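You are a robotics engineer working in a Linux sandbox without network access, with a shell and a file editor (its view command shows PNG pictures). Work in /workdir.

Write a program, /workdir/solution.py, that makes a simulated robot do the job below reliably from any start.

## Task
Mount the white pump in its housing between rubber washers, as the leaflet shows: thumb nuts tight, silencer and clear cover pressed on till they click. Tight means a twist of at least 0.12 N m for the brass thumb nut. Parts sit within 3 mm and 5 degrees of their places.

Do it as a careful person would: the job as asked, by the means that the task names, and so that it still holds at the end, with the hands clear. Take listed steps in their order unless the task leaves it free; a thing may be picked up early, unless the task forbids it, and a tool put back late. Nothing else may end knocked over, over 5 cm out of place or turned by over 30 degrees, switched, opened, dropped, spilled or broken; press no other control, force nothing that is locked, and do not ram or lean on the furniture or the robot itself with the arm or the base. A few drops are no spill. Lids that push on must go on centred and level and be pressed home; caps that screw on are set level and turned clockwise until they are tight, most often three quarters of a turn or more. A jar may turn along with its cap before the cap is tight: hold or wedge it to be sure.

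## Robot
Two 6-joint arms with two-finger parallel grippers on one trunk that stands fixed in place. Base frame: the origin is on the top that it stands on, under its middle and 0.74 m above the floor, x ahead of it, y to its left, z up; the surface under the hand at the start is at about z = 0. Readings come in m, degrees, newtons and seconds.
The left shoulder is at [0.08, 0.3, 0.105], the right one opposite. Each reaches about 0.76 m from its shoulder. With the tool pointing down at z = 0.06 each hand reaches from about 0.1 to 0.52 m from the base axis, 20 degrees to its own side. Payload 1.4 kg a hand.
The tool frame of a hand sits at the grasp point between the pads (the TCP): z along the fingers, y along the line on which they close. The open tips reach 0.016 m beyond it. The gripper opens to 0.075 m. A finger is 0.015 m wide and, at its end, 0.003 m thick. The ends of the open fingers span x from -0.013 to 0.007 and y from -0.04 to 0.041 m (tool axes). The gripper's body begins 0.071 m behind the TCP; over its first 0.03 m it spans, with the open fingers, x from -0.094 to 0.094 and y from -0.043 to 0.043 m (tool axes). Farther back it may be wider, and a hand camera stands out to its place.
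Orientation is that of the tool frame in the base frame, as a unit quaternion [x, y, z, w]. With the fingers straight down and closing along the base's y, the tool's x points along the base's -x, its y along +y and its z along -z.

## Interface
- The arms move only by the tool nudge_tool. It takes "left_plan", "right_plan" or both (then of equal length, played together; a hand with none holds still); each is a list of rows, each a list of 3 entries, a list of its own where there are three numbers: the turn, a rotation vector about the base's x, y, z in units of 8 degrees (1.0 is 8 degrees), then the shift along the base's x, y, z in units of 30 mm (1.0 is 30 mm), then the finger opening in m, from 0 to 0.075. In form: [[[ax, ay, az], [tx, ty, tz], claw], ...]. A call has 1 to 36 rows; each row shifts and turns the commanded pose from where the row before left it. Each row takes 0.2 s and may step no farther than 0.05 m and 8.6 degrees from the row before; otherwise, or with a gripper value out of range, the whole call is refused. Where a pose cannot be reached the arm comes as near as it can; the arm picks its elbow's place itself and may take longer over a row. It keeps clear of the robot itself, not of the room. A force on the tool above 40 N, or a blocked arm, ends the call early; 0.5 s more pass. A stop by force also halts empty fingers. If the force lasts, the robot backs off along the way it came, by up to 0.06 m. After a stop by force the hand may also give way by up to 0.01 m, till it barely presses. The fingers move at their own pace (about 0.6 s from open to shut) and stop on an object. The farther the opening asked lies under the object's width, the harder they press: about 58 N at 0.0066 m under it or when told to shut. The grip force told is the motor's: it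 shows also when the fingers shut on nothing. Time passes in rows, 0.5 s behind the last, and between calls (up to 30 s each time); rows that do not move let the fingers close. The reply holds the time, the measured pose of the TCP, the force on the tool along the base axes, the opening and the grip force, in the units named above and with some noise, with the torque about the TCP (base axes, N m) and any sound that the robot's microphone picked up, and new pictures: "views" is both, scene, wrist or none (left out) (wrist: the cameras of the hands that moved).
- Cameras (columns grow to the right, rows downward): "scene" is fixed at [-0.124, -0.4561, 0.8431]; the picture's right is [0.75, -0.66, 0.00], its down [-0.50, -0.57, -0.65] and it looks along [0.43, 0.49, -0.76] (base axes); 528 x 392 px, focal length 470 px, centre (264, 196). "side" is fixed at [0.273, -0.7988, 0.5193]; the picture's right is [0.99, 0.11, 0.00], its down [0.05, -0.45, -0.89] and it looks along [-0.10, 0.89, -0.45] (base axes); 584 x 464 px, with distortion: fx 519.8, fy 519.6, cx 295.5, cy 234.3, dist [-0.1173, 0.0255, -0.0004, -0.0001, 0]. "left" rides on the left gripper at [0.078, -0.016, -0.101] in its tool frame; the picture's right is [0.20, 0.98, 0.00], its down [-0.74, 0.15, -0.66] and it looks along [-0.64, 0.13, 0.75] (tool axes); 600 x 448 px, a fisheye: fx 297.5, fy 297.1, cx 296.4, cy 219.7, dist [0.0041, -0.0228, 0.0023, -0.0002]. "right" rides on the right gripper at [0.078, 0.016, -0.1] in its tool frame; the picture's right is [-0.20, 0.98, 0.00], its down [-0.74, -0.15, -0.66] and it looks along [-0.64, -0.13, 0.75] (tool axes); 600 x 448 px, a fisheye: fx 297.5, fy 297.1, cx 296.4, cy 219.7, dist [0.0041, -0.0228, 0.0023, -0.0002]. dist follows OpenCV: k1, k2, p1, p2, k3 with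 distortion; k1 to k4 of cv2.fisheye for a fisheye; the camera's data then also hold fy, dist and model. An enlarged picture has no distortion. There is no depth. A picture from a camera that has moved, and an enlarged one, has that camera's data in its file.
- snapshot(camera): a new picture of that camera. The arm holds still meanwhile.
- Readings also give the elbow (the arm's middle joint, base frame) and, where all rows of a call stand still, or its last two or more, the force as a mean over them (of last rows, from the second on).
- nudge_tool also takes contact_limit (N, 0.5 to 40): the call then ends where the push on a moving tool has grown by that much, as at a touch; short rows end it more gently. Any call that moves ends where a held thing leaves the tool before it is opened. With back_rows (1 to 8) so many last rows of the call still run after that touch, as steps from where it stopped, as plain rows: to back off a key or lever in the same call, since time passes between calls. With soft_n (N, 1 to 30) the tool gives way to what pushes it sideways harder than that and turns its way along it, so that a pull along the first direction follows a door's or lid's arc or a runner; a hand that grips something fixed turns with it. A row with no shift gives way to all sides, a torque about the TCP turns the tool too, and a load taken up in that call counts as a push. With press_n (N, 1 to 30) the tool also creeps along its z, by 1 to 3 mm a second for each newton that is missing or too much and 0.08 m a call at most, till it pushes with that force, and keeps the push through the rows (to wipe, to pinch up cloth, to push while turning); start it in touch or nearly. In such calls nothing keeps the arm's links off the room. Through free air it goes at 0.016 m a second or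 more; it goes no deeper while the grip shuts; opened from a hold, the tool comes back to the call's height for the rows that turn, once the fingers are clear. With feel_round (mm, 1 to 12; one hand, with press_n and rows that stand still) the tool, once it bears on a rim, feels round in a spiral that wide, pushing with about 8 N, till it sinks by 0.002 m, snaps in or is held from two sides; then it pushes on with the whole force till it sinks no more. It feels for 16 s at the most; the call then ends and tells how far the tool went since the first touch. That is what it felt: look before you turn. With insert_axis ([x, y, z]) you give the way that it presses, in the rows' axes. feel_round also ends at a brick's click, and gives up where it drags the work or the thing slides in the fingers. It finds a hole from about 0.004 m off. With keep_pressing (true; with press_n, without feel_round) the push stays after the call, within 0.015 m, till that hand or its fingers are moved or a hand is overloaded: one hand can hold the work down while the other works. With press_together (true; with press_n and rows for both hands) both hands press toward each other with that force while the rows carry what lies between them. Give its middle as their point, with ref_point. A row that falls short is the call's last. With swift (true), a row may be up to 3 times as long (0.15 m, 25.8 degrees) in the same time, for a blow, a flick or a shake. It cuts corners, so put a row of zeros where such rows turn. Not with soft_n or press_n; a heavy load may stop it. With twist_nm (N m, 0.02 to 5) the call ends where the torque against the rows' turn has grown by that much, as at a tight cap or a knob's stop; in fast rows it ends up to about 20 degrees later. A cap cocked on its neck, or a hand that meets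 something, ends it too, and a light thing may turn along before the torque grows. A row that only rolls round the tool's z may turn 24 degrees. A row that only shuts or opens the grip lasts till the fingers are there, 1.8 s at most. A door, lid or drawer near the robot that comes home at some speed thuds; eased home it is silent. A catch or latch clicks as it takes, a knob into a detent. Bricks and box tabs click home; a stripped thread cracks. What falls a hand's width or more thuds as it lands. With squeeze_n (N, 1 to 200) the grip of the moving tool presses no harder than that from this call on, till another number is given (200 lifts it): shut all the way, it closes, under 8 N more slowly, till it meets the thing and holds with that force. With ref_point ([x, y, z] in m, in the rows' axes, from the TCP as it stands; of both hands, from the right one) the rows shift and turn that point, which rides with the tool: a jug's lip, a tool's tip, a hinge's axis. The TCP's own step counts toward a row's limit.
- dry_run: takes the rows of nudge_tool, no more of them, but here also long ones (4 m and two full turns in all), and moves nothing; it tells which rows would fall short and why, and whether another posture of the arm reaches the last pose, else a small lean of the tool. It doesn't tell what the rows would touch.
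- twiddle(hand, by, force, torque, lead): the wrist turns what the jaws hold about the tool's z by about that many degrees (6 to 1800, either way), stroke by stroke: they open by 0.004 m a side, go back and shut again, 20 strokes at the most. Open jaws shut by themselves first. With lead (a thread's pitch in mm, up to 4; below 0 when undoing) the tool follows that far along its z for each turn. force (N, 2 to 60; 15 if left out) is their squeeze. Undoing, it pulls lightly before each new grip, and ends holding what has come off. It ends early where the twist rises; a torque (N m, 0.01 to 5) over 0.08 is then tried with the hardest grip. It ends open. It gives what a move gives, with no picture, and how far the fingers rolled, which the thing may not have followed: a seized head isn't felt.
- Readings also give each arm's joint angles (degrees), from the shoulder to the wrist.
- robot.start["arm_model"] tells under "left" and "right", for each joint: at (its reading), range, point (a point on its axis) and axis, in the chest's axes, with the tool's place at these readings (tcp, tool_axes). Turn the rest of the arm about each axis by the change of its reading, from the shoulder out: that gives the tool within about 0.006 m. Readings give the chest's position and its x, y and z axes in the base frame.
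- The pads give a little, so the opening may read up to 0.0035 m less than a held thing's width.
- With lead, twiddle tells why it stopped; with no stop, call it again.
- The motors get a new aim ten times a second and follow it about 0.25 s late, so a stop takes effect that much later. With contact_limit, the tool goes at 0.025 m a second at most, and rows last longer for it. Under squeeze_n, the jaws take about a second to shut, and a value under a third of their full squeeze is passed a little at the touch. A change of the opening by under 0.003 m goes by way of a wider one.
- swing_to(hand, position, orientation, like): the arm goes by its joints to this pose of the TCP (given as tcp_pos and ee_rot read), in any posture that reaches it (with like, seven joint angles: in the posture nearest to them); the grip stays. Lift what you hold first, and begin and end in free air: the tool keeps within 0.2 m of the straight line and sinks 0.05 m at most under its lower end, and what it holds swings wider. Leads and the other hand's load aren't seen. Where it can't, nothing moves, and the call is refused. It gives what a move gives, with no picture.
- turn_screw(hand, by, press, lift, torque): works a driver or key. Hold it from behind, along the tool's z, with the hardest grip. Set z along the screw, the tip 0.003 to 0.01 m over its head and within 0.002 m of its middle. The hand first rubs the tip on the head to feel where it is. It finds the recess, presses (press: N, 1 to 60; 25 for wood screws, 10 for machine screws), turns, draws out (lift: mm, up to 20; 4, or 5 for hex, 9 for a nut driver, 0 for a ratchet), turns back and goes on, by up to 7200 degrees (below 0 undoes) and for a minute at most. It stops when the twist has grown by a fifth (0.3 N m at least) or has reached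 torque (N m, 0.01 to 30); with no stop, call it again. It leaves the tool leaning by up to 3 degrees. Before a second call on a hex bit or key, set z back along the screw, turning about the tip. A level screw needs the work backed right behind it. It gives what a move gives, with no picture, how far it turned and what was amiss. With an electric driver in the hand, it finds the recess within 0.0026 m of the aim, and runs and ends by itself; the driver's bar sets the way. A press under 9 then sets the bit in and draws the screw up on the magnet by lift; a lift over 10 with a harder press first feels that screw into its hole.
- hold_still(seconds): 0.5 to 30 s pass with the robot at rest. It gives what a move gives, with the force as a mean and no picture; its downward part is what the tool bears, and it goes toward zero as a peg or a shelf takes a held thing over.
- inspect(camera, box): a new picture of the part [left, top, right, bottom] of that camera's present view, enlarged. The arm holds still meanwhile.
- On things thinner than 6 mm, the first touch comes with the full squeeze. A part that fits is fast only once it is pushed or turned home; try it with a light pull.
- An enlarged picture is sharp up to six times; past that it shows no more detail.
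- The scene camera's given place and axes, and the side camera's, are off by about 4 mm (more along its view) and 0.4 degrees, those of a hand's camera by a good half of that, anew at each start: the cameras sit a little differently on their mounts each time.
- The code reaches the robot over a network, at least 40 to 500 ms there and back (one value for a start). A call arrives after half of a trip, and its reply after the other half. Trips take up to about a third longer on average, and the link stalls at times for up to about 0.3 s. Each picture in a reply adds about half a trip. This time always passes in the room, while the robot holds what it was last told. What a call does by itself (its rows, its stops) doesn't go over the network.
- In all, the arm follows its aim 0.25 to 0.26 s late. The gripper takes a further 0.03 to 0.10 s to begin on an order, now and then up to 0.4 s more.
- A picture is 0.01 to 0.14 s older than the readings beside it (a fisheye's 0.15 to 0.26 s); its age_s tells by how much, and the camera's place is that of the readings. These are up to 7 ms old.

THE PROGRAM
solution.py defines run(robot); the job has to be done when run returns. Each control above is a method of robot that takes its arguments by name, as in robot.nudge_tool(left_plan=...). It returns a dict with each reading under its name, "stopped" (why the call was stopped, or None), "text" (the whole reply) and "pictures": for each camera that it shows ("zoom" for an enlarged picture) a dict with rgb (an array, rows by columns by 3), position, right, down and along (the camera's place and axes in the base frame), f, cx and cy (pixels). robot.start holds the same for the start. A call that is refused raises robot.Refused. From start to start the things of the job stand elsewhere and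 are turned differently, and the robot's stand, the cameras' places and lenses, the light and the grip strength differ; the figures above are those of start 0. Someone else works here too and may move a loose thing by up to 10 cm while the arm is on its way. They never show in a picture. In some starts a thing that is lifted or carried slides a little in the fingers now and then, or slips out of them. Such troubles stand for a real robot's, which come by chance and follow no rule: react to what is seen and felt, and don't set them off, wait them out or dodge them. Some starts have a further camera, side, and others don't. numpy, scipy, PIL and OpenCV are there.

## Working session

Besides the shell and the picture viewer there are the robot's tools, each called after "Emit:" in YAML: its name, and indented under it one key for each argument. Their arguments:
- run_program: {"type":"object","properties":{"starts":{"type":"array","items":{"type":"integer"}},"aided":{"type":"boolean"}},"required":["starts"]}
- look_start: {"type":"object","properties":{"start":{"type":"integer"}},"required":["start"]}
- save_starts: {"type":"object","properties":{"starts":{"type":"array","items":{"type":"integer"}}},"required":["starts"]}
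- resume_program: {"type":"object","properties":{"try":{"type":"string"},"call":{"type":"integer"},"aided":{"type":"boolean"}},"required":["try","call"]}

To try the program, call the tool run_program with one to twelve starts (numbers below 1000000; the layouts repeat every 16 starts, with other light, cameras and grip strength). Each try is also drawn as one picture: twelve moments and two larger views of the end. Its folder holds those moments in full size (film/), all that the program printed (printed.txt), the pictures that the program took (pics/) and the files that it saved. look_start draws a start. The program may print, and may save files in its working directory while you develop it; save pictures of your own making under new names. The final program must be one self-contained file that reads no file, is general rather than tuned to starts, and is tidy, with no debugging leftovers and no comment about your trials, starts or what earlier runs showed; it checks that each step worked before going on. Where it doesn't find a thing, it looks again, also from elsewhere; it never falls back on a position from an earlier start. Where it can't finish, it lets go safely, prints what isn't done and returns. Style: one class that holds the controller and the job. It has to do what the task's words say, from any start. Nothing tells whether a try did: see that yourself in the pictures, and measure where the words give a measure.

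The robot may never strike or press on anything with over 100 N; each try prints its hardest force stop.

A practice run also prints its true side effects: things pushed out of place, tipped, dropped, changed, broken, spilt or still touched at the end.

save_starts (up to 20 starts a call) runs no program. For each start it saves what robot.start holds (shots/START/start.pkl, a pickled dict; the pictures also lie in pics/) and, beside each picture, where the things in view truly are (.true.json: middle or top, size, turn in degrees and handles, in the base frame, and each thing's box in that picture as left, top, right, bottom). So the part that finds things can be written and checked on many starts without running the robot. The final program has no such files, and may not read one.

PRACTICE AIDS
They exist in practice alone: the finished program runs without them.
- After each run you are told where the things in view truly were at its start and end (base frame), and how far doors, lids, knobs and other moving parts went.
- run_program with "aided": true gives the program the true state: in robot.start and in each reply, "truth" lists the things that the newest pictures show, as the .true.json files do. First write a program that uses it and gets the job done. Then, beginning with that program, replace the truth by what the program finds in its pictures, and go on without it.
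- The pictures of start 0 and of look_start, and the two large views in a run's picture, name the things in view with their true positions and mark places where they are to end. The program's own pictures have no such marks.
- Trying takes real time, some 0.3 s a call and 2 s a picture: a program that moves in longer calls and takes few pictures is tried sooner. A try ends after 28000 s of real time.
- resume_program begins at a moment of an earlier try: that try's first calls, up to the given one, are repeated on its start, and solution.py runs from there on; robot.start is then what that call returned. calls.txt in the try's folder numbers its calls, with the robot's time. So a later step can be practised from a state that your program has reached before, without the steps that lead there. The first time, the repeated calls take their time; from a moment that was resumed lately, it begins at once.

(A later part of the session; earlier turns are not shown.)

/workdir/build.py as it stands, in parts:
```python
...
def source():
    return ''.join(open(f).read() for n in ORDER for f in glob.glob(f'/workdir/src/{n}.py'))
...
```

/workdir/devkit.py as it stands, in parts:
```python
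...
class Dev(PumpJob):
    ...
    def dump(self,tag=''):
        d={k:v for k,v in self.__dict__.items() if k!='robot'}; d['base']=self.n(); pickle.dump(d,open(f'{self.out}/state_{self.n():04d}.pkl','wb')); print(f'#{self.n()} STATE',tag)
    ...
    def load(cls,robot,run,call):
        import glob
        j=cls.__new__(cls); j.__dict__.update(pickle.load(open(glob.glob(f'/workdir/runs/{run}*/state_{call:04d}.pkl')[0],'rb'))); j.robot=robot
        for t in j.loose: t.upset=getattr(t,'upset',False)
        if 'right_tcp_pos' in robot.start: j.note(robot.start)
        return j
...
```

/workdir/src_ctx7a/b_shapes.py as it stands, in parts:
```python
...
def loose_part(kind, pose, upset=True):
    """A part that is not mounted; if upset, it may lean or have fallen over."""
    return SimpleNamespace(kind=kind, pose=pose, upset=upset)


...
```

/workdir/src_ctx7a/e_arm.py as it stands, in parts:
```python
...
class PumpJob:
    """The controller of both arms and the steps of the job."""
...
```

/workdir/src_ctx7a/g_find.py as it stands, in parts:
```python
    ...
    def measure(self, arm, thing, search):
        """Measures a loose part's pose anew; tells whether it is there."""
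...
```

```bash
cd /workdir && cat src/g_find.py src/h_pick.py
```

```text
    # ------------------------------------------------------------ searching
    def lookouts(self, arm):
        """Poses from which the hand's camera looks down on the table, each with the patches that it shows."""
        free = free_field(arm.lens, self.in_the_way(arm), 30)
        for reach, way, swing in product((0.17, 0.24, 0.31, 0.37), range(-80, 81, 20), range(-90, 91, 45)):
            place = arm.points[0] * [1, 1, 0] + reach * heading(way * DEG) + 0.16 * UP
            if place[0] < 0.41 and norm(place[:2]) > 0.17:
                pose = self.true_pose(arm, self.solve(arm, frame(place, tool_axes((way + swing) * DEG, 0)))[0])[0]
                yield arm, pose, in_sight(arm.lens, free, pose @ arm.mount, PATCHES, FIXTURES, 48 * DEG)[0]

    def search(self, look):
        """Takes the hands' cameras over the table, outward from where a thing was last sought, until look(arm) says
        that it is enough."""
        worth = (0.12 + norm(PATCHES - self.sought * [1, 1, 0], axis=1)) ** -3
        views = [view for arm in self.arms if arm.able for view in self.lookouts(arm)]
        for _ in range(24):
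            arm, pose, seen = views.pop(np.argmax([worth @ seen / (1 + arm.parked) for arm, _, seen in views]))
            worth[seen] *= 0.15
            arm.opening = 0.075
            if self.visit(arm, pose) and look(arm):
                return True
        return False

    def look_for_housing(self, arm):
        picture, camera, blockers = self.snapshot(arm), self.camera(arm), self.in_the_way(arm)
        for place in likely_places(picture, free_field(picture, blockers, 6), camera, FIXTURES, "housing"):
            close = self.zoom(arm, place + 0.03 * UP, 0.15)
            starts = [upright(place, yaw) for yaw in np.radians(np.arange(0, 90, 5))]
            starts = search_outline(edge_view(close, blockers, 3), housing_outline, camera, starts, 0.06)
            starts = [start @ upright(0, quarter * np.pi / 2) for start in starts for quarter in range(4)]
            pose, score = best_fit(edge_view(close, blockers), housing_outline, camera, starts,
                                   spread(0.02, 5 * DEG), FROM_AFAR)
            if score > 0.55:
                self.errors[:3], self.sought = (*pose[:2, 3], bearing(pose[:3, 0])), pose[:3, 3]
                return True
        return False

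    def known(self, kind):
        return [thing for thing in self.loose if thing.kind == kind]

    def lacking(self, kind):
        """How many parts of a kind are neither mounted nor found."""
        return sum(seat.kind == kind for seat in SEATS[len(self.mounted):]) - len(self.known(kind))

    def look_for_parts(self, arm):
        """Adds the parts that the hand's camera shows to the loose ones; tells whether all are found now."""
        picture = self.snapshot(arm)
        free, middle = free_field(picture, self.in_the_way(arm), 6), self.housing()[:2, 3]
        for kind in filter(self.lacking, PARTS):
            taken = self.obstacles() + FIXTURES + [(*middle, 0.07, 0, 0.06)]
            taken = [(x, y, radius + 3 * MM, bottom, top) for x, y, radius, bottom, top in taken]
            for place in likely_places(picture, free, self.camera(arm), taken, kind):
                thing = loose_part(kind, upright(place + (kind == "washer") * 4 * MM * UP), upset=bool(self.vacated))
                if self.lacking(kind) and self.is_new(thing) and self.measure(arm, thing, 0.012) and self.is_new(thing):
                    self.loose.append(thing)
        return not any(map(self.lacking, PARTS))

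    def is_new(self, thing):
        return all(gap(thing.pose, other.pose) > 0.015 for other in self.loose + self.ignored)

    def measure(self, arm, thing, search):
        """Measures a loose part's pose anew; tells whether it is there."""
        picture = self.zoom(arm, middle_of(thing.kind, thing.pose), 1.2 * PARTS[thing.kind].radius + search + 4 * MM)
        wide, fits = search > 5 * MM, []
        for starts, lean in possible_poses(thing) if wide else [([thing.pose], DEG)]:
            prior = spread([2 * MM, 2 * MM, 3 * MM if wide else MM], [lean, lean, 3 * DEG])
            pose, score = self.fit_part(arm, picture, thing.kind, starts, prior, search)
            fits.append((pose, score - 0.1 * (lean > DEG or lean_of(pose) > LEANING)))
        pose, score = max(fits, key=lambda fit: fit[1])
        if score > 0.4:
            thing.pose = pose
        return score > 0.4

    # ------------------------------------------------------------ picking up
    def obstacles(self, besides=None):
        """Cylinders about the housing and all known parts but one."""
        fixed = [(0, 0, 65 * MM, 0, BOSS_TOP)] + STUD_BULK + [piece for seat in self.mounted for piece in bulk_of(seat)]
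        fixed += [(x * MM, y * MM, 26 * MM, 0, 6 * MM) for x, y in product((-60, -20, 20, 60), repeat=2)]
        return ([(*carry(self.housing(), [x, y, 0])[:2], *rest) for x, y, *rest in fixed] + POLE
                + [piece for thing in self.loose if thing is not besides for piece in bulk_of(thing)])

    @staticmethod
    def grip_pose(thing, yaw, tilt):
        """The tool's pose for a grip; a part that leans or lies on its side is taken across its axis."""
        if lean_of(thing.pose) > LEANING:
            yaw += wrapped(bearing(thing.pose[:3, 2]) - yaw, np.pi)
        axes = tool_axes(yaw, tilt)
        height = PARTS[thing.kind].tips + FINGER_TIP - PINCH[2] + 5 * MM * abs(np.sin(tilt))
        return frame(ground_of(thing.kind, thing.pose) + height * UP - axes @ PINCH, axes)

    def clear_height(self):
        """The height that a part's foot must keep over the housing."""
        return max([STUD_TOP] + [seat.pose[2, 3] + PARTS[seat.kind].height for seat in self.mounted])

    def seat_turn(self, arm, hold, seat):
        """How a part, held so, is best turned about its seat's axis to be mounted: a cost, and the angle."""
        entry = self.housing() @ at_height(seat.pose, self.clear_height() + 9 * MM)
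        straight = bearing(entry[:3, 3] - arm.points[0]) - bearing(-(entry @ inv(hold))[:3, 0])
        turns = np.radians([0, 120, 240]) if seat.kind == "pump" else straight + np.radians(np.arange(-105, 106, 15))
        for angle in sorted(turns, key=lambda angle: abs(wrapped(angle - straight))):
            if self.reaches(arm, entry @ upright(0, angle) @ inv(hold)):
                return abs(wrapped(angle - straight)) / DEG / 15, angle
        return np.inf, min(turns, key=lambda angle: abs(wrapped(angle - straight)))

    def grip_choices(self, thing):
        """Hands, yaws and tilts, each with a cost that grows with the stretch, with the tilt at which the part
        stands upright in the hand, and near grips that were tried here before."""
        choices, tried = [], [grip for grip in self.tried if gap(grip, thing.pose) < 0.025]
        for arm, swing, tilt in product(self.arms, range(-105, 106, 15), np.radians(TILTS)):
            offset = (thing.pose[:3, 3] - arm.points[0])[:2]
            yaw = bearing(offset) + swing * DEG
            grip = self.grip_pose(thing, yaw, tilt)
            cost = 10 * norm(offset) + abs(swing) / 15 + abs(righting_tilt(inv(grip) @ thing.pose)) / DEG
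            cost += sum(15 * (grip[:3, 1] @ other[:3, 1]) ** 2 * (grip[:3, 2] @ other[:3, 2]) ** 16 for other in tried)
            if arm.able and norm(offset) < 0.65:
                choices.append((cost, arm, yaw, tilt))
        return sorted(choices, key=lambda choice: choice[0])

    def plan_grip(self, thing, seat):
        """The hand, yaw and tilt that best suit both the pick and the mounting."""
        obstacles, points = self.obstacles(thing), gripper_points(PARTS[thing.kind].opening)
        rim = edge_rows(thing.pose[:3, 3] + PARTS[thing.kind].width / 2 * heading(np.arange(6.0)), UP, UP)
        least, best, at_seat = np.inf, None, {}
        for cost, arm, yaw, tilt in self.grip_choices(thing):
            if cost >= least:
                break
            grip = self.grip_pose(thing, yaw, tilt)
            hold, lifts = inv(grip) @ thing.pose, [raised(grip, lift) for lift in (0, 0.02, 0.04)]
            room = min(clearance(carry(pose, points), obstacles) for pose in lifts)
            shown = np.mean([unhidden(carry(pose, arm.mount[:3, 3]), rim.copy(), obstacles)[:, 10] for pose in lifts])
            cost += 2 * max(0, 8 - room / MM) + 200 * (room < 2 * MM) + 20 * (1 - shown)
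            key = (arm.hand, round(righting_tilt(hold) / DEG), yaw if thing.kind == "pump" else 0)
            if cost + at_seat.get(key, 0) < least and self.reaches(arm, raised(grip, 5 * MM)):
                if key not in at_seat:
                    at_seat[key] = self.seat_turn(arm, hold, seat)[0] if can_stand(hold) else 0
                if cost + at_seat[key] < least and not self.too_close(arm, grip):
                    least, best = cost + at_seat[key], (arm, yaw, tilt)
        if best is None:
            self.forget(thing)
            self.ignored.append(thing)
            raise Setback(f"no hand can take this {thing.kind} to its place")
        return best

    def too_close(self, arm, grip):
        """Whether a grip near the arm's own foot, or one a little nearer still, would meet the robot."""
        inward = (arm.points[0] - grip[:3, 3]) * [1, 1, 0]
        return norm(inward) < 0.23 and self.meets_robot(arm, frame(6 * MM * inward / norm(inward)) @ grip)

    def forget(self, thing):
        self.loose = [other for other in self.loose if gap(other.pose, thing.pose) > 0.012]

    def take(self, seat):
        """Goes for a part for a seat. Where the hand meets something, the other parts are looked for anew."""
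        if any(map(self.lacking, PARTS)):
            self.search(self.look_for_parts)
        if not self.known(seat.kind):
            raise Unfinished(f"no {seat.kind} is found within reach")
        thing = min(self.known(seat.kind), key=lambda thing: gap(thing.pose, self.housing()) + thing.upset
                    + sum(gap(grip, thing.pose) < 0.025 for grip in self.tried))
        arm, yaw, tilt = self.plan_grip(thing, seat)
        grip, self.sought = partial(self.grip_pose, thing, yaw, tilt), thing.pose[:3, 3]
        try:
            if self.approach(arm, thing, grip):
                self.pick(arm, thing)
        except Blocked:
            self.loose = [other for other in self.loose if other is thing]
            raise

    def fetch(self, seat):
        """Returns an arm that holds a part for a seat. One that has fallen over is taken with the hand tilted one
        way and set down with the hand tilted the other way, until it stands."""
        for _ in range(16):
            arm = next((arm for arm in self.arms if arm.held), None)
            if arm is None:
                self.take(seat)
            elif can_stand(arm.held.pose):
                return arm
            else:
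                self.put_down(arm)
        raise Setback(f"the {seat.kind} does not come to stand")

    def approach(self, arm, thing, grip):
        """Steers the open fingers about a part, measuring it anew on the way down. Gives up, and tells so, where
        the part leans otherwise than the grip was planned for."""
        shape, planned = PARTS[thing.kind], thing.pose[:3, 2]
        top = 2 * (middle_of(thing.kind, thing.pose) - ground_of(thing.kind, thing.pose))[2] - shape.tips
        arm.opening = shape.opening
        self.tried.append(grip())
        self.travel(arm, raised(grip(), top + 0.025))
        if not self.measure(arm, thing, 0.02):
            self.forget(thing)
            raise Setback(f"the {thing.kind} is not where it was")
        if planned @ thing.pose[:3, 2] < np.cos(LEANING):
            self.tried.pop()
            return False
        self.close_in(arm, raised(grip(), top + 4 * MM), 2 * MM)
        self.measure(arm, thing, 3 * MM)
        self.close_in(arm, grip(), MM)
        return True

    def close_in(self, arm, goal, within):
        self.settle(arm, goal, within)
        if norm(step_between(self.pose(arm), goal)[:3] * [1, 1, 0.8]) > 3 * within:
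            raise Blocked("the fingers do not get about the part")

    def pick(self, arm, thing):
        """Grips the part between the fingers, lifts it and measures how it sits in the hand."""
        shape, thing.upset = PARTS[thing.kind], True
        self.set_opening(arm, 0.0, 5, squeeze_n=shape.squeeze)
        if not self.holds(arm, thing.kind):
            self.set_opening(arm, shape.opening)
            raise Setback(f"the fingers missed the {thing.kind}")
        arm.held = SimpleNamespace(kind=thing.kind, pose=inv(self.pose(arm)) @ thing.pose)
        arm.held.pose[1, 3] -= carry(arm.held.pose, UP * shape.tips)[1]
        self.forget(thing)
        self.vacated.append(thing.pose[:3, 3])
        self.lift(arm, 0.03)
        picture = self.zoom(arm, middle_of(thing.kind, self.pose(arm) @ arm.held.pose), 1.2 * shape.radius + 7 * MM)
        if not self.fit_held(arm, picture, spread([0.8 * MM, 0.5 * MM, 0.6 * MM], [0.7 * DEG, 1.5 * DEG, 2 * DEG])):
            self.put_down(arm)
            raise Setback(f"the {thing.kind} is not recognised in the hand")

    def fit_held(self, arm, picture, prior):
        """Measures how the part sits in the hand, given the prior in the tool's frame; tells whether it is seen."""
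        tool = self.pose(arm)
        axes = np.kron(np.eye(2), tool[:3, :3])
        (pose, score), (slid, slid_score) = (
            self.fit_part(arm, picture, arm.held.kind, [tool @ arm.held.pose], axes @ doubt @ axes.T, search)
            for doubt, search in ((prior, 0), (spread([3 * MM, 0.5 * MM, 3 * MM], [DEG, 8 * DEG, 3 * DEG]), 5 * MM)))
        if slid_score > score + 0.1:
            pose, score = slid, slid_score
        if score > 0.3:
            arm.held.pose = inv(tool) @ pose
        return score > 0.3
```

```bash
cd /workdir && cat src/i_job.py; cat devkit.py devjob.py x14.py
```

```text
    # ------------------------------------------------------------ mounting
    def tool_for(self, arm, place, height):
        """The tool's pose that puts the held part over a place (housing frame), leaning it only if need be."""
        target = self.housing() @ at_height(place, height)
        lean = self.solve(arm, target @ inv(arm.held.pose))[1][3:]
        return nudged(target, np.r_[0, 0, 0, -lean]) @ inv(arm.held.pose)

    def held_pose(self, arm):
        return inv(self.housing()) @ self.pose(arm) @ arm.held.pose

    def line_up(self, arm, place, height):
        """Steers the held part, by sight, to a height over its place."""
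        within = 1.5 * MM if arm.held.kind == "cover" else 0.7 * MM
        for attempt in range(7):
            picture = self.look_at_housing(arm)
            self.fit_held(arm, picture, spread([0.3 * MM, 0.3 * MM, 0.2 * MM], [0.2 * DEG, 0.3 * DEG, 0.5 * DEG]))
            if attempt and gap(self.held_pose(arm), place) < within * (1 + 0.15 * attempt):
                return
            self.settle(arm, self.tool_for(arm, place, height), within)
        if gap(self.held_pose(arm), place) > 3 * within:
            raise Setback(f"the {arm.held.kind} does not get over its place")

    def sink(self, arm, place, height):
        """Lowers the held part; what it falls short by stays in the soft arm as a push. Returns its height."""
        goal = self.tool_for(arm, place, height)
        if not self.line(arm, goal, 3 * MM):
            raise Setback(f"the {arm.held.kind} cannot be lowered")
        arm.strain = arm.strain + step_between(self.pose(arm), goal)
        return self.held_pose(arm)[2, 3]

    def ease(self, arm):
        """Takes back the push that sinking has left in the arm."""
        count = 3 + int(norm(arm.strain[:3]) / 0.02 + norm(arm.strain[3:]) / (6 * DEG))
        steps, arm.strain = [-arm.strain / count] * count, STILL
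        self.play(arm, steps)

    def let_go(self, arm):
        self.ease(arm)
        opening, arm.held = PARTS[arm.held.kind].opening, None
        self.set_opening(arm, opening)
        self.lift(arm, 0.035)

    def put_down(self, arm):
        """Sets the held part on a free spot of the table, as near upright as the hand can tilt."""
        kind, hold, middle = arm.held.kind, arm.held.pose, self.housing()[1, 3]
        tilt = np.clip(righting_tilt(hold), min(TILTS) * DEG, STEEPEST_TILT)
        points = carry(inv(hold), gripper_points(PARTS[kind].opening))
        taken = self.obstacles() + [(x, y, 0.04, 0, 0.015) for x, y, _ in self.vacated]
        poses = [resting(kind, spot, tool_axes(bearing(spot - arm.points[0]), tilt) @ hold[:3, :3]) for spot in PATCHES
                 if 0.26 < norm((spot - arm.points[0])[:2]) < 0.35 and spot[0] > 0.17 and abs(spot[1] - middle) < 0.45]

        def room(pose):
            beside = clearance(ground_of(kind, pose)[None], taken) - PARTS[kind].radius
            return min(0.06, beside, 0.03 + clearance(carry(pose, points), taken)) - 0.03 * abs(pose[1, 3] - middle)

        pose = max(poses, key=room)
        place = inv(self.housing()) @ pose
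        self.travel(arm, self.tool_for(arm, place, place[2, 3] + 0.015))
        self.sink(arm, place, place[2, 3] - 8 * MM)
        self.loose.append(loose_part(kind, pose))
        self.let_go(arm)

    def stir(self, arm):
        """Leads the command round a small circle, so that a part which bears on the end of its guide slips on.
        Returns the part's height."""
        circle = 5 * MM * heading(np.radians(np.arange(0, 361, 30)))
        self.play(arm, [np.r_[shift, 0, 0, 0] for shift in np.diff(circle, axis=0, prepend=0, append=0)] + [STILL])
        return self.held_pose(arm)[2, 3]

    def thread_on(self, arm, seat, place):
        """Lowers the held part until its guide has it; where it catches, it is lifted and lined up again."""
        sink, stir = partial(self.sink, arm, place), partial(self.stir, arm)
        for _ in range(5):
            self.line_up(arm, place, seat.entry + 3.5 * MM)
            if any(move() < seat.entry - 4 * MM
                   for move in (partial(sink, seat.entry - 0.01), stir, partial(sink, seat.entry - 0.007))):
                return
            self.ease(arm)
            self.lift(arm, 8 * MM)
        self.brought = None
        self.put_down(arm)
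        raise Setback(f"the {seat.kind} does not go on")

    def press_home(self, arm, seat, place):
        """Pushes ever harder until the part has clicked in or, if it is one that does not click, lies on its seat."""
        snaps, floor = seat.kind in SNAPPING, seat.pose[2, 3]
        while arm.strain[2] > -0.05 and not (self.clicked if snaps else self.held_pose(arm)[2, 3] < floor + 1.5 * MM):
            self.sink(arm, place, min(floor, self.held_pose(arm)[2, 3]) - (4 if snaps else 2) * MM)

    def height_seen(self, arm, seat, place):
        """How high over its seat a new picture shows a part; infinite where it shows none."""
        picture, pose = self.look_at_housing(arm), self.housing() @ place
        if seat.kind == "washer":
            camera = self.camera(arm)
            stud = pose[:3, 3] + 2.5 * MM * heading(bearing(camera[:3, 3] - pose[:3, 3]))
            covered, bare = (np.median(log_colours(picture, carry(inv(camera), stud + np.outer(heights, UP) * MM)))
                             for heights in (np.linspace(2, 6, 9), np.linspace(12, 16, 9)))
            return 0.0 if bare - covered > 0.3 else np.inf
        prior = spread([0.6 * MM, 0.6 * MM, 3 * MM], 2 * DEG)
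        found, score = self.fit_part(arm, picture, seat.kind, [raised(pose, 2 * MM)], prior)
        fits = score > 0.4 and gap(found, pose) < 3 * MM and lean_of(found) < 4 * DEG
        return found[2, 3] - pose[2, 3] if fits else np.inf

    def check_seat(self, arm, seat, place):
        """Makes sure that a part sits on its seat, or a nut on its thread, looking from other sides too if need be.
        One that is seen there but is not home counts as loose again; a nut that sinks past its thread is head down."""
        pose, due, miss = self.housing() @ place, NUT_START * (seat.kind == "nut"), np.inf
        for swing in (None, 0, 45, -45):
            if swing is not None:
                yaw = bearing(pose[:3, 3] - arm.points[0]) + swing * DEG
                self.visit(arm, self.viewpoint(arm, pose[:3, 3], yaw, 0.18))
            miss = min(miss, self.height_seen(arm, seat, place) - due, key=abs)
            if abs(miss) < 2.5 * MM and (self.clicked or seat.kind not in SNAPPING):
                return
        self.brought = None
        if np.isfinite(miss):
            axes = turn([np.pi * (seat.kind == "nut" and miss < 0), 0, 0]) @ pose[:3, :3]
            self.loose.append(loose_part(seat.kind, resting(seat.kind, pose[:3, 3] + (due + miss) * UP, axes)))
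        raise Setback(f"the {seat.kind} is not home")

    def put_on(self, seat):
        arm = self.fetch(seat)
        place = seat.pose @ upright(0, self.seat_turn(arm, arm.held.pose, seat)[1])
        arm.strain, self.clicked = STILL, False
        self.travel(arm, self.tool_for(arm, place, self.clear_height() + 0.014))
        self.brought = arm, place
        self.thread_on(arm, seat, place)
        if seat.kind != "nut":
            self.press_home(arm, seat, place)
        self.let_go(arm)

    def mount(self, seat):
        """Puts a part on its seat and checks it. One that has left the hand over the seat is first looked for there."""
        if not self.brought or self.brought[0].held:
            self.put_on(seat)
        arm, place = self.brought
        self.check_seat(arm, seat, place)
        self.mounted.append(SimpleNamespace(kind=seat.kind, pose=place))
        self.brought = None

    # ------------------------------------------------------------ tightening
    def swing_path(self, arm, seat, swings):
        """Joints that swing the hand about a nut's axis, leaning it only where they must."""
        pinch = carry(self.housing(), seat.pose[:3, 3]) + UP * (5 * MM + FINGER_TIP - PINCH[2])
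        path, joints = [], None
        for swing in swings:
            axes = tool_axes(bearing(pinch - arm.points[0]) + swing, 0)
            for _ in range(2):
                joints, miss = self.solve(arm, frame(pinch - axes @ PINCH, axes), joints)
                axes = turn(-miss[3:]) @ axes
            path.append(joints)
        return path

    def stroke(self, arm, seat):
        """Swings the open hand back, grips the nut and turns it clockwise; tells why that was stopped."""
        ahead = bearing(carry(self.housing(), seat.pose[:3, 3]) - arm.points[0])
        swing = wrapped(bearing(-self.pose(arm)[:3, 0]) - ahead)
        back = self.swing_path(arm, seat, np.linspace(swing, STROKE, 2 + int(abs(STROKE - swing) / 0.42))[1:])
        self.play(arm, self.steps_along(arm, back, 0.03, 25 * DEG) + [STILL], swift=True)
        start = self.true_pose(arm, back[-1])[0]
        if norm(step_between(self.pose(arm), start)[:3]) > 2 * MM:
            self.settle(arm, start, 1.5 * MM)
        forth = self.swing_path(arm, seat, np.linspace(STROKE, -STROKE, 11)[1:])
        steps = [STILL] + self.steps_along(arm, forth, 0.03, 25 * DEG)
        stopped = self.play(arm, steps + [STILL], [0] * len(steps) + [arm.opening], swift=True, twist_nm=NUT_TWIST,
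                            squeeze_n=NUT_SQUEEZE)
        if stopped:
            self.set_opening(arm, arm.opening, 2)
        return stopped

    def tighten(self, seat):
        """Turns a nut until it is seen down on its washer and has stood fast in two strokes running: its twist
        has ended one, and has ended the other too or has made the fingers slide off."""
        point = carry(self.housing(), seat.pose[:3, 3])
        arm = min((arm for arm in self.arms if arm.able), key=lambda arm: norm(point - arm.points[0]))
        arm.opening, last = PARTS["nut"].opening, ""
        for move, height in ((self.travel, 0.025), (self.settle, 0.013), (self.settle, 0)):
            move(arm, raised(self.true_pose(arm, self.swing_path(arm, seat, [STROKE])[0])[0], height))
            self.look_at_housing(arm)
        for count in range(20):
            before, last = last, self.stroke(arm, seat)
            fast = "torque" in before + last and all(re.search("torque|left the tool", why) for why in (before, last))
            if (fast or count % 4 == 0) and abs(self.height_seen(arm, seat, seat.pose)) < 2 * MM and fast:
                self.lift(arm, 0.03)
                return
        raise Setback("the nut does not get tight")

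    # ------------------------------------------------------------ the job
    def find_housing(self):
        if not self.search(self.look_for_housing):
            raise Unfinished("the housing is not found")
        for arm in sorted(self.arms, key=lambda arm: arm.parked):
            self.calibrate_arm(arm)
        if not any(arm.able for arm in self.arms):
            raise Unfinished("the housing is not recognised from close by")

    def steps(self):
        """The steps of the job in the leaflet's order, each with its name."""
        steps = [(f"calibrate the {arm.hand} camera", partial(self.calibrate_camera, arm)) for arm in self.arms]
        steps.append(("find the housing", self.find_housing))
        for kind, group in groupby(SEATS, lambda seat: seat.kind):
            group = list(group)
            steps += [(f"mount a {kind}", partial(self.mount, seat)) for seat in group]
            steps += [("tighten a nut", partial(self.tighten, seat)) for seat in group if kind == "nut"]
        return steps

    @staticmethod
    def persevere(name, step):
        for _ in range(10):
            try:
                return step()
            except Setback as setback:
                print(f"{name}: {setback}")
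        raise Unfinished(f"could not {name}")

    def withdraw(self):
        """Sets down what is still held and takes both hands clear."""
        for arm in sorted(self.arms, key=lambda arm: arm.parked):
            if arm.held:
                self.put_down(arm)
            if not arm.parked:
                self.park(arm)

    def run(self):
        steps = self.steps()
        try:
            while steps:
                self.persevere(*steps[0])
                steps.pop(0)
            print("The pump is mounted.")
        except (Unfinished, self.robot.Refused) as trouble:
            print(f"Stopped: {trouble}. Not done: {', '.join(name for name, _ in steps)}.")
        try:
            self.persevere("take the hands clear", self.withdraw)
        except (Unfinished, self.robot.Refused) as trouble:
            print(f"Stopped: {trouble}.")


def run(robot):
    PumpJob(robot).run()
import pickle, time, traceback, os
np.set_printoptions(linewidth=200, suppress=True, precision=2)
def _pack(r):
    d={k:v for k,v in r.items() if k!='pictures'}
    d['pictures']={c:{**p,'rgb':cv2.imencode('.png',p['rgb'])[1]} for c,p in r.get('pictures',{}).items()}
    return d
def _unpack(r):
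    return {**r,'pictures':{c:{**p,'rgb':cv2.imdecode(p['rgb'],1)} for c,p in r['pictures'].items()}}
class Recorder:
    def __init__(s,robot): s._r=robot; s.start=robot.start; s.Refused=robot.Refused; s.log=[('start',{},_pack(robot.start))]; s.pics=0
    def __getattr__(s,name):
        def call(**kw):
            try: r=getattr(s._r,name)(**kw)
            except s.Refused as e: s.log.append((name,kw,str(e))); print('REFUSED',name,e); raise
            s.log.append((name,kw,_pack(r))); s.pics+=len(r.get('pictures',{}))
            if r.get('stopped'): print(f'  #{len(s.log)-1} {name} stopped:',r['stopped'])
            for line in r.get('text','').split('\n'):
                if line and not line.startswith(('left_','right_','chest','t:','stopped')) and 'joints allow' not in line and name not in('inspect','snapshot') and 'every row' not in line: print(f'  #{len(s.log)-1} TEXT',line[:150])
            return r
        return call
    def save(s): pickle.dump(s.log,open('log.pkl','wb'))
import builtins
def _logprint(*a):
    s=' '.join(map(str,a))
    with open('log.txt','a') as f: f.write(s+'\n')
    if not s.startswith(('#',' ')): builtins.print(s[:200])
class EndOfLog(BaseException): pass
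class Replay:
    class Refused(Exception): pass
    def __init__(s,path,stop=None): s.L=pickle.load(open(path,'rb')); s.start=_unpack(s.L[0][2]); s.log=[0]; s.stop=stop or len(s.L); s.pics=0
    def __getattr__(s,name):
        def call(**kw):
            i=len(s.log)
            if i>=s.stop or s.L[i][0]!=name: raise EndOfLog(i)
            s.log.append(0)
            if isinstance(s.L[i][2],str): raise s.Refused(s.L[i][2])
            return _unpack(s.L[i][2])
        return call
    def save(s): pass
def overlay(view,outline,pose,size=400,text=''):
    sp=drawn(view,outline,pose)[1]
    if not len(sp): sp=np.array([[0,0],[600,600.]])
    lo,hi=sp.min(0).clip(0,600),sp.max(0).clip(0,600); c=(lo+hi)/2; w=max((hi-lo).max()*.62,20); sc=size/2/w
    M=np.array([[sc,0,size/2-c[0]*sc],[0,sc,size/2-c[1]*sc]])
    im=cv2.warpAffine((255*(view['rgb'][:,:,::-1]/255.)**.7).astype(np.uint8),M,(size,size),flags=cv2.INTER_CUBIC)
    for u,fr in zip(np.clip(sp*sc+M[:,2],-999,9999),sample(view['free'],sp)): cv2.circle(im,tuple(np.round(u*16).astype(int)),12,(0,0,255) if fr>.5 else (255,128,0),-1,cv2.LINE_AA,4)
    cv2.putText(im,text,(3,13),0,.45,(0,255,0),1,cv2.LINE_AA); return im
FITS=[]; _fit=fit_outline
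def fit_outline(view,outline,pose_of,*a,**k):
    f=_fit(view,outline,pose_of,*a,**k); FITS.append((f.score,view,outline,pose_of(f.step),f)); return f
def mm(v): return np.round(np.asarray(v)*1000,1)
def st(s): return f'{mm(s[:3])}mm {np.round(np.degrees(s[3:]),1)}deg'
class Dev(PumpJob):
    out='.'
    base=0
    def n(self): return self.base+len(self.robot.log)-1
    def dump(self,tag=''):
        d={k:v for k,v in self.__dict__.items() if k!='robot'}; d['base']=self.n(); pickle.dump(d,open(f'{self.out}/state_{self.n():04d}.pkl','wb')); print(f'#{self.n()} STATE',tag)
    @classmethod
    def load(cls,robot,run,call):
        import glob
        j=cls.__new__(cls); j.__dict__.update(pickle.load(open(glob.glob(f'/workdir/runs/{run}*/state_{call:04d}.pkl')[0],'rb'))); j.robot=robot
        for t in j.loose: t.upset=getattr(t,'upset',False)
        if 'right_tcp_pos' in robot.start: j.note(robot.start)
        return j
    def shot(self,tag):
        if FITS:
            sc,v,o,T,f=max(FITS,key=lambda x:x[0]); os.makedirs(self.out+'/fit',exist_ok=True)
            cv2.imwrite(f'{self.out}/fit/{self.n():04d}_{tag}.jpg',overlay(v,o,T,text=f'{self.n()} {tag} {sc:.2f} {f.shown:.2f}')); k=len(FITS); FITS.clear(); return f'{sc:.2f}/{f.shown:.2f}'+(f' x{k}' if k>1 else '')
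    def calibrate_camera(self,arm):
        r=super().calibrate_camera(arm); del FITS[:-1]; print(f'#{self.n()} mount',arm.hand,self.shot('fingers'),st(step_between(arm.told_mount,arm.mount))); return r
    def fit_housing(self,arm,picture):
        a=inv(self.housing())@self.pose(arm); r=super().fit_housing(arm,picture)
        print(f'#{self.n()} housing',arm.hand,self.shot('housing'),st(step_between(a,inv(self.housing())@self.pose(arm))),'' if r else 'FAILED'); return r
    def fit_part(self,arm,picture,kind,pose,*a,**k):
        r=super().fit_part(arm,picture,kind,pose,*a,**k); print(f'#{self.n()} {kind}',self.shot(kind),'at',mm(r[0][:3,3]),'moved',st(step_between(pose,r[0]))); return r
    def settle(self,arm,goal,*a,**k):
        n=self.n(); super().settle(arm,goal,*a,**k); print(f'#{self.n()} settle x{self.n()-n}',st(step_between(goal,self.pose(arm))))
def run(robot):
    rec=robot if isinstance(robot,Replay) else Recorder(robot); t=time.time()
    if rec is not robot: globals()['print']=_logprint
    try: main(rec)
    except Exception: traceback.print_exc(); print(traceback.format_exc())
    finally: rec.save(); print('calls',len(rec.log),'pics',rec.pics,'real',round(time.time()-t),'cpu',round(time.process_time()))
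_lc=log_colours; COL=[]
def log_colours(*a):
    r=_lc(*a); COL.append(r); return r
class Job(Dev):
    def t(self): return getattr(self,'now',0)
    def note(self,reply):
        self.now=reply.get('t',0); self.last={k:v for k,v in reply.items() if k!='pictures'}; return super().note(reply)
    def fit_part(self,arm,picture,kind,starts,prior,search=0.):
        r=PumpJob.fit_part(self,arm,picture,kind,starts,prior,search); c=COL[-1].reshape(-1,3); COL.clear(); w=c[:,0]-c[:,2]; t=PARTS[kind].tint; ax=r[0][:3,2]
        tag=kind+('_s' if search else '')+('' if ax[2]>.9 else f'_{round(np.degrees(np.arccos(ax[2])))}_{round(bearing(ax)/DEG)}')
        print(f'#{self.n()}   {tag}',self.shot(tag),f'warm {np.median(w):.2f} {np.mean((t[0]<w)&(w<t[1])|(c.mean(1)>GLARE)):.2f} L{np.exp(c.mean()):.0f}','at',mm(middle_of(kind,r[0])),'moved',st(step_between(starts[0],r[0])) if len(starts)==1 else ''); return r
    def stir(self,arm):
        r=super().stir(arm); print(f'#{self.n()} STIR z {r*1000:.1f}'); return r
    def put_down(self,arm):
        t=righting_tilt(arm.held.pose); super().put_down(arm); p=self.loose[-1]; print(f'#{self.n()} PUTDOWN',p.kind,'righting',round(t/DEG),'at',mm(middle_of(p.kind,p.pose)),p.pose[:3,2])
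    def look_for_housing(self,arm):
        r=super().look_for_housing(arm); print(f'#{self.n()} LOOKH',arm.hand,mm(self.pose(arm)[:3,3]),r,sorted([round(f[0],2) for f in FITS])[::-1][:6],self.shot('find'),mm(self.errors[:2]),self.errors[2]/DEG); return r
    def look_for_parts(self,arm):
        n=self.n(); r=super().look_for_parts(arm); print(f'#{self.n()} LOOK',arm.hand,mm(self.pose(arm)[:3,3]),round(bearing(-self.pose(arm)[:3,0])/DEG),'zooms',self.n()-n-1,'lacking',{k:self.lacking(k) for k in PARTS if self.lacking(k)})
        if r: print('   FOUND',' '.join(f'{t.kind[:3]}{np.round(t.pose[:3,3]*1000).astype(int)}' for t in self.loose))
        return r
    def plan_grip(self,thing,seat):
        n=self.n(); r=super().plan_grip(thing,seat); print(f'#{self.n()} GRIP',thing.kind,mm(thing.pose[:3,3]),'' if thing.pose[2,2]>.99 else thing.pose[:3,2],r[0].hand,'yaw',round(r[1]/DEG),'tilt',round(r[2]/DEG),'dry runs',self.n()-n); return r
    def pick(self,arm,*a):
        super().pick(arm,*a); print(f'#{self.n()} HELD w',arm.width,st(step_between(frame((0,0,0),np.diag([-1.,1,-1])),arm.held.pose)))
    def line_up(self,arm,place,height):
        n=self.n(); super().line_up(arm,place,height); print(f'#{self.n()} LINED x{self.n()-n}',st(step_between(at_height(place,height),self.held_pose(arm))))
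    def sink(self,arm,place,height):
        r=super().sink(arm,place,height); print(f'#{self.n()} SINK to {height*1000:.1f}: z {r*1000:.1f}',st(step_between(place,self.held_pose(arm))),'strain',mm(arm.strain[:3]),'F',self.last[arm.hand+'_ft_force'],'w',arm.width,'CLICK'*self.clicked); return r
    def height_seen(self,arm,seat,place):
        COL.clear(); r=super().height_seen(arm,seat,place); print(f'#{self.n()} SEEN',seat.kind,round(r*1000,1),[round(float(np.exp(np.median(c)))) for c in COL]); COL.clear(); return r
    def stroke(self,arm,seat):
        r=super().stroke(arm,seat); p=inv(self.housing())@self.pose(arm)
        print(f'#{self.n()} stroke',r[11:17]+(' TORQUE' if 'torque' in r else ' LEFT' if 'left the' in r else r),'tip',mm(carry(p,[0,0,FINGER_TIP])-seat.pose[:3,3]),'lean',round(lean_of(p)/DEG,1),'yaw',round(bearing(-p[:3,0])/DEG)); return r
    def persevere(self,name,step):
        self.dump(f'== {self.index} {name} t={self.t():.0f} real={time.time()-T0:.0f}'); r=PumpJob.persevere(name,step); self.index+=1; return r
    index=0; ignored=[]; tried=[]; sought=np.array([.3,0,0])
    def steps(self): return super().steps()[self.index:]
T0=time.time()
def main(robot):
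    if os.path.exists('/workdir/resume.txt'):
        a,b=open('/workdir/resume.txt').read().split(); j=Job.load(robot,a,int(b))
    else: j=Job(robot)
    j.run()
# whole job with parts dropped on purpose from a tilted hand
NAMES={'nut':'brass thumb nut','silencer':'blue silencer','washer':'thick rubber washer','pump':'white pump','cover':'clear pump cover'}
class XJob(Job):
    def truth(self,kind,pose):
        T=self.robot.log[-1][2].get('truth')
        if isinstance(T,dict): T=T.get('things')
        T=[t for t in T or [] if t['name']==NAMES[kind]]
        if not T: return 'no truth'
        t=min(T,key=lambda t:norm(np.array(t['centre'])-pose[:3,3])); return f"TRUTH {mm(t['centre'])} tilt {t['tilt']} yaw {t['yaw']}"
    def measure(self,arm,thing,search):
        r=super().measure(arm,thing,search)
        if thing.upset: print(f'#{self.n()} MEAS',thing.kind,r,mm(middle_of(thing.kind,thing.pose)),thing.pose[:3,2],self.truth(thing.kind,thing.pose))
        return r
    def pick(self,arm,thing):
        super().pick(arm,thing); k=len(self.mounted)
        if k in self.drops:
            self.drops.remove(k); p=raised(self.pose(arm),self.rng.uniform(0.01,0.07)); t=self.rng.uniform(0,40)*DEG
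            self.line(arm,frame(p[:3,3],p[:3,:3]@turn([0,-t,0])),0.03); d=np.r_[0.012*heading(self.rng.uniform(0,6.3)),0,0,0]
            print('DROP',thing.kind,mm(self.pose(arm)[:3,3]),round(t/DEG)); arm.opening=0.04 if PARTS[thing.kind].width<.02 else .06; self.play(arm,[d]*4)
def main(robot):
    j=XJob(robot); j.rng=np.random.default_rng(int(robot.start['right_tcp_pos'][0]*1e4+robot.start['left_tcp_pos'][2]*1e6))
    j.drops={int(j.rng.integers(0,3)),int(j.rng.integers(4,7)),*map(int,j.rng.choice([7,8,9],2,replace=False)),10}
    j.run()
```

```bash
cd /workdir; cat > t22.py <<'EOF'
# new possible_poses / measure on recorded pictures of upset parts
import sys,pickle,numpy as np,cv2,time
sys.path.insert(0,'/workdir'); import build
ns={'__name__':'x'}; exec(build.source(),ns); ns.pop('__name__'); globals().update(ns)
cv2.setNumThreads(1)
class F(PumpJob):
    def __init__(s,d): s.d=d; s.fits=[]
    def camera(s,arm): return s.d['camera']
    def in_the_way(s,arm,with_load=True): return s.d['blockers']
    def zoom(s,*a): return {**s.d['pic'],'rgb':cv2.imdecode(s.d['pic']['rgb'],1)}
    def fit_part(s,*a,**k):
        r=PumpJob.fit_part(s,*a,**k); s.fits.append(r); return r
def test(d):
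    j=F(d); thing=loose_part(d['kind'],d['pose'].copy()); t=time.process_time()
    ok=j.measure(None,thing,d['search'])
    return dict(run=d['run'],n=d['n'],kind=d['kind'],search=d['search'],ok=ok,pose=thing.pose,fits=j.fits,truth=d['truth'],cpu=time.process_time()-t,before=d['pose'])
if __name__=='__main__':
    from multiprocessing import Pool
    D=pickle.load(open('tmp/upset.pkl','rb')); print(len(D), D[0]['truth'])
    R=Pool(2).map(test,D,4); pickle.dump(R,open('tmp/upset_res.pkl','wb'))
EOF
export OMP_NUM_THREADS=1 OPENBLAS_NUM_THREADS=1; time python t22.py
```

```text
206 {'name': 'brass thumb nut', 'centre': [0.318, 0.373, 0.008], 'size': [0.018, 0.018, 0.012], 'yaw': 107.0, 'tilt': 90, 'foot_top_z': [-0.003, 0.02]}
real	4m48.856s
user	8m49.028s
sys	0m32.998s
```

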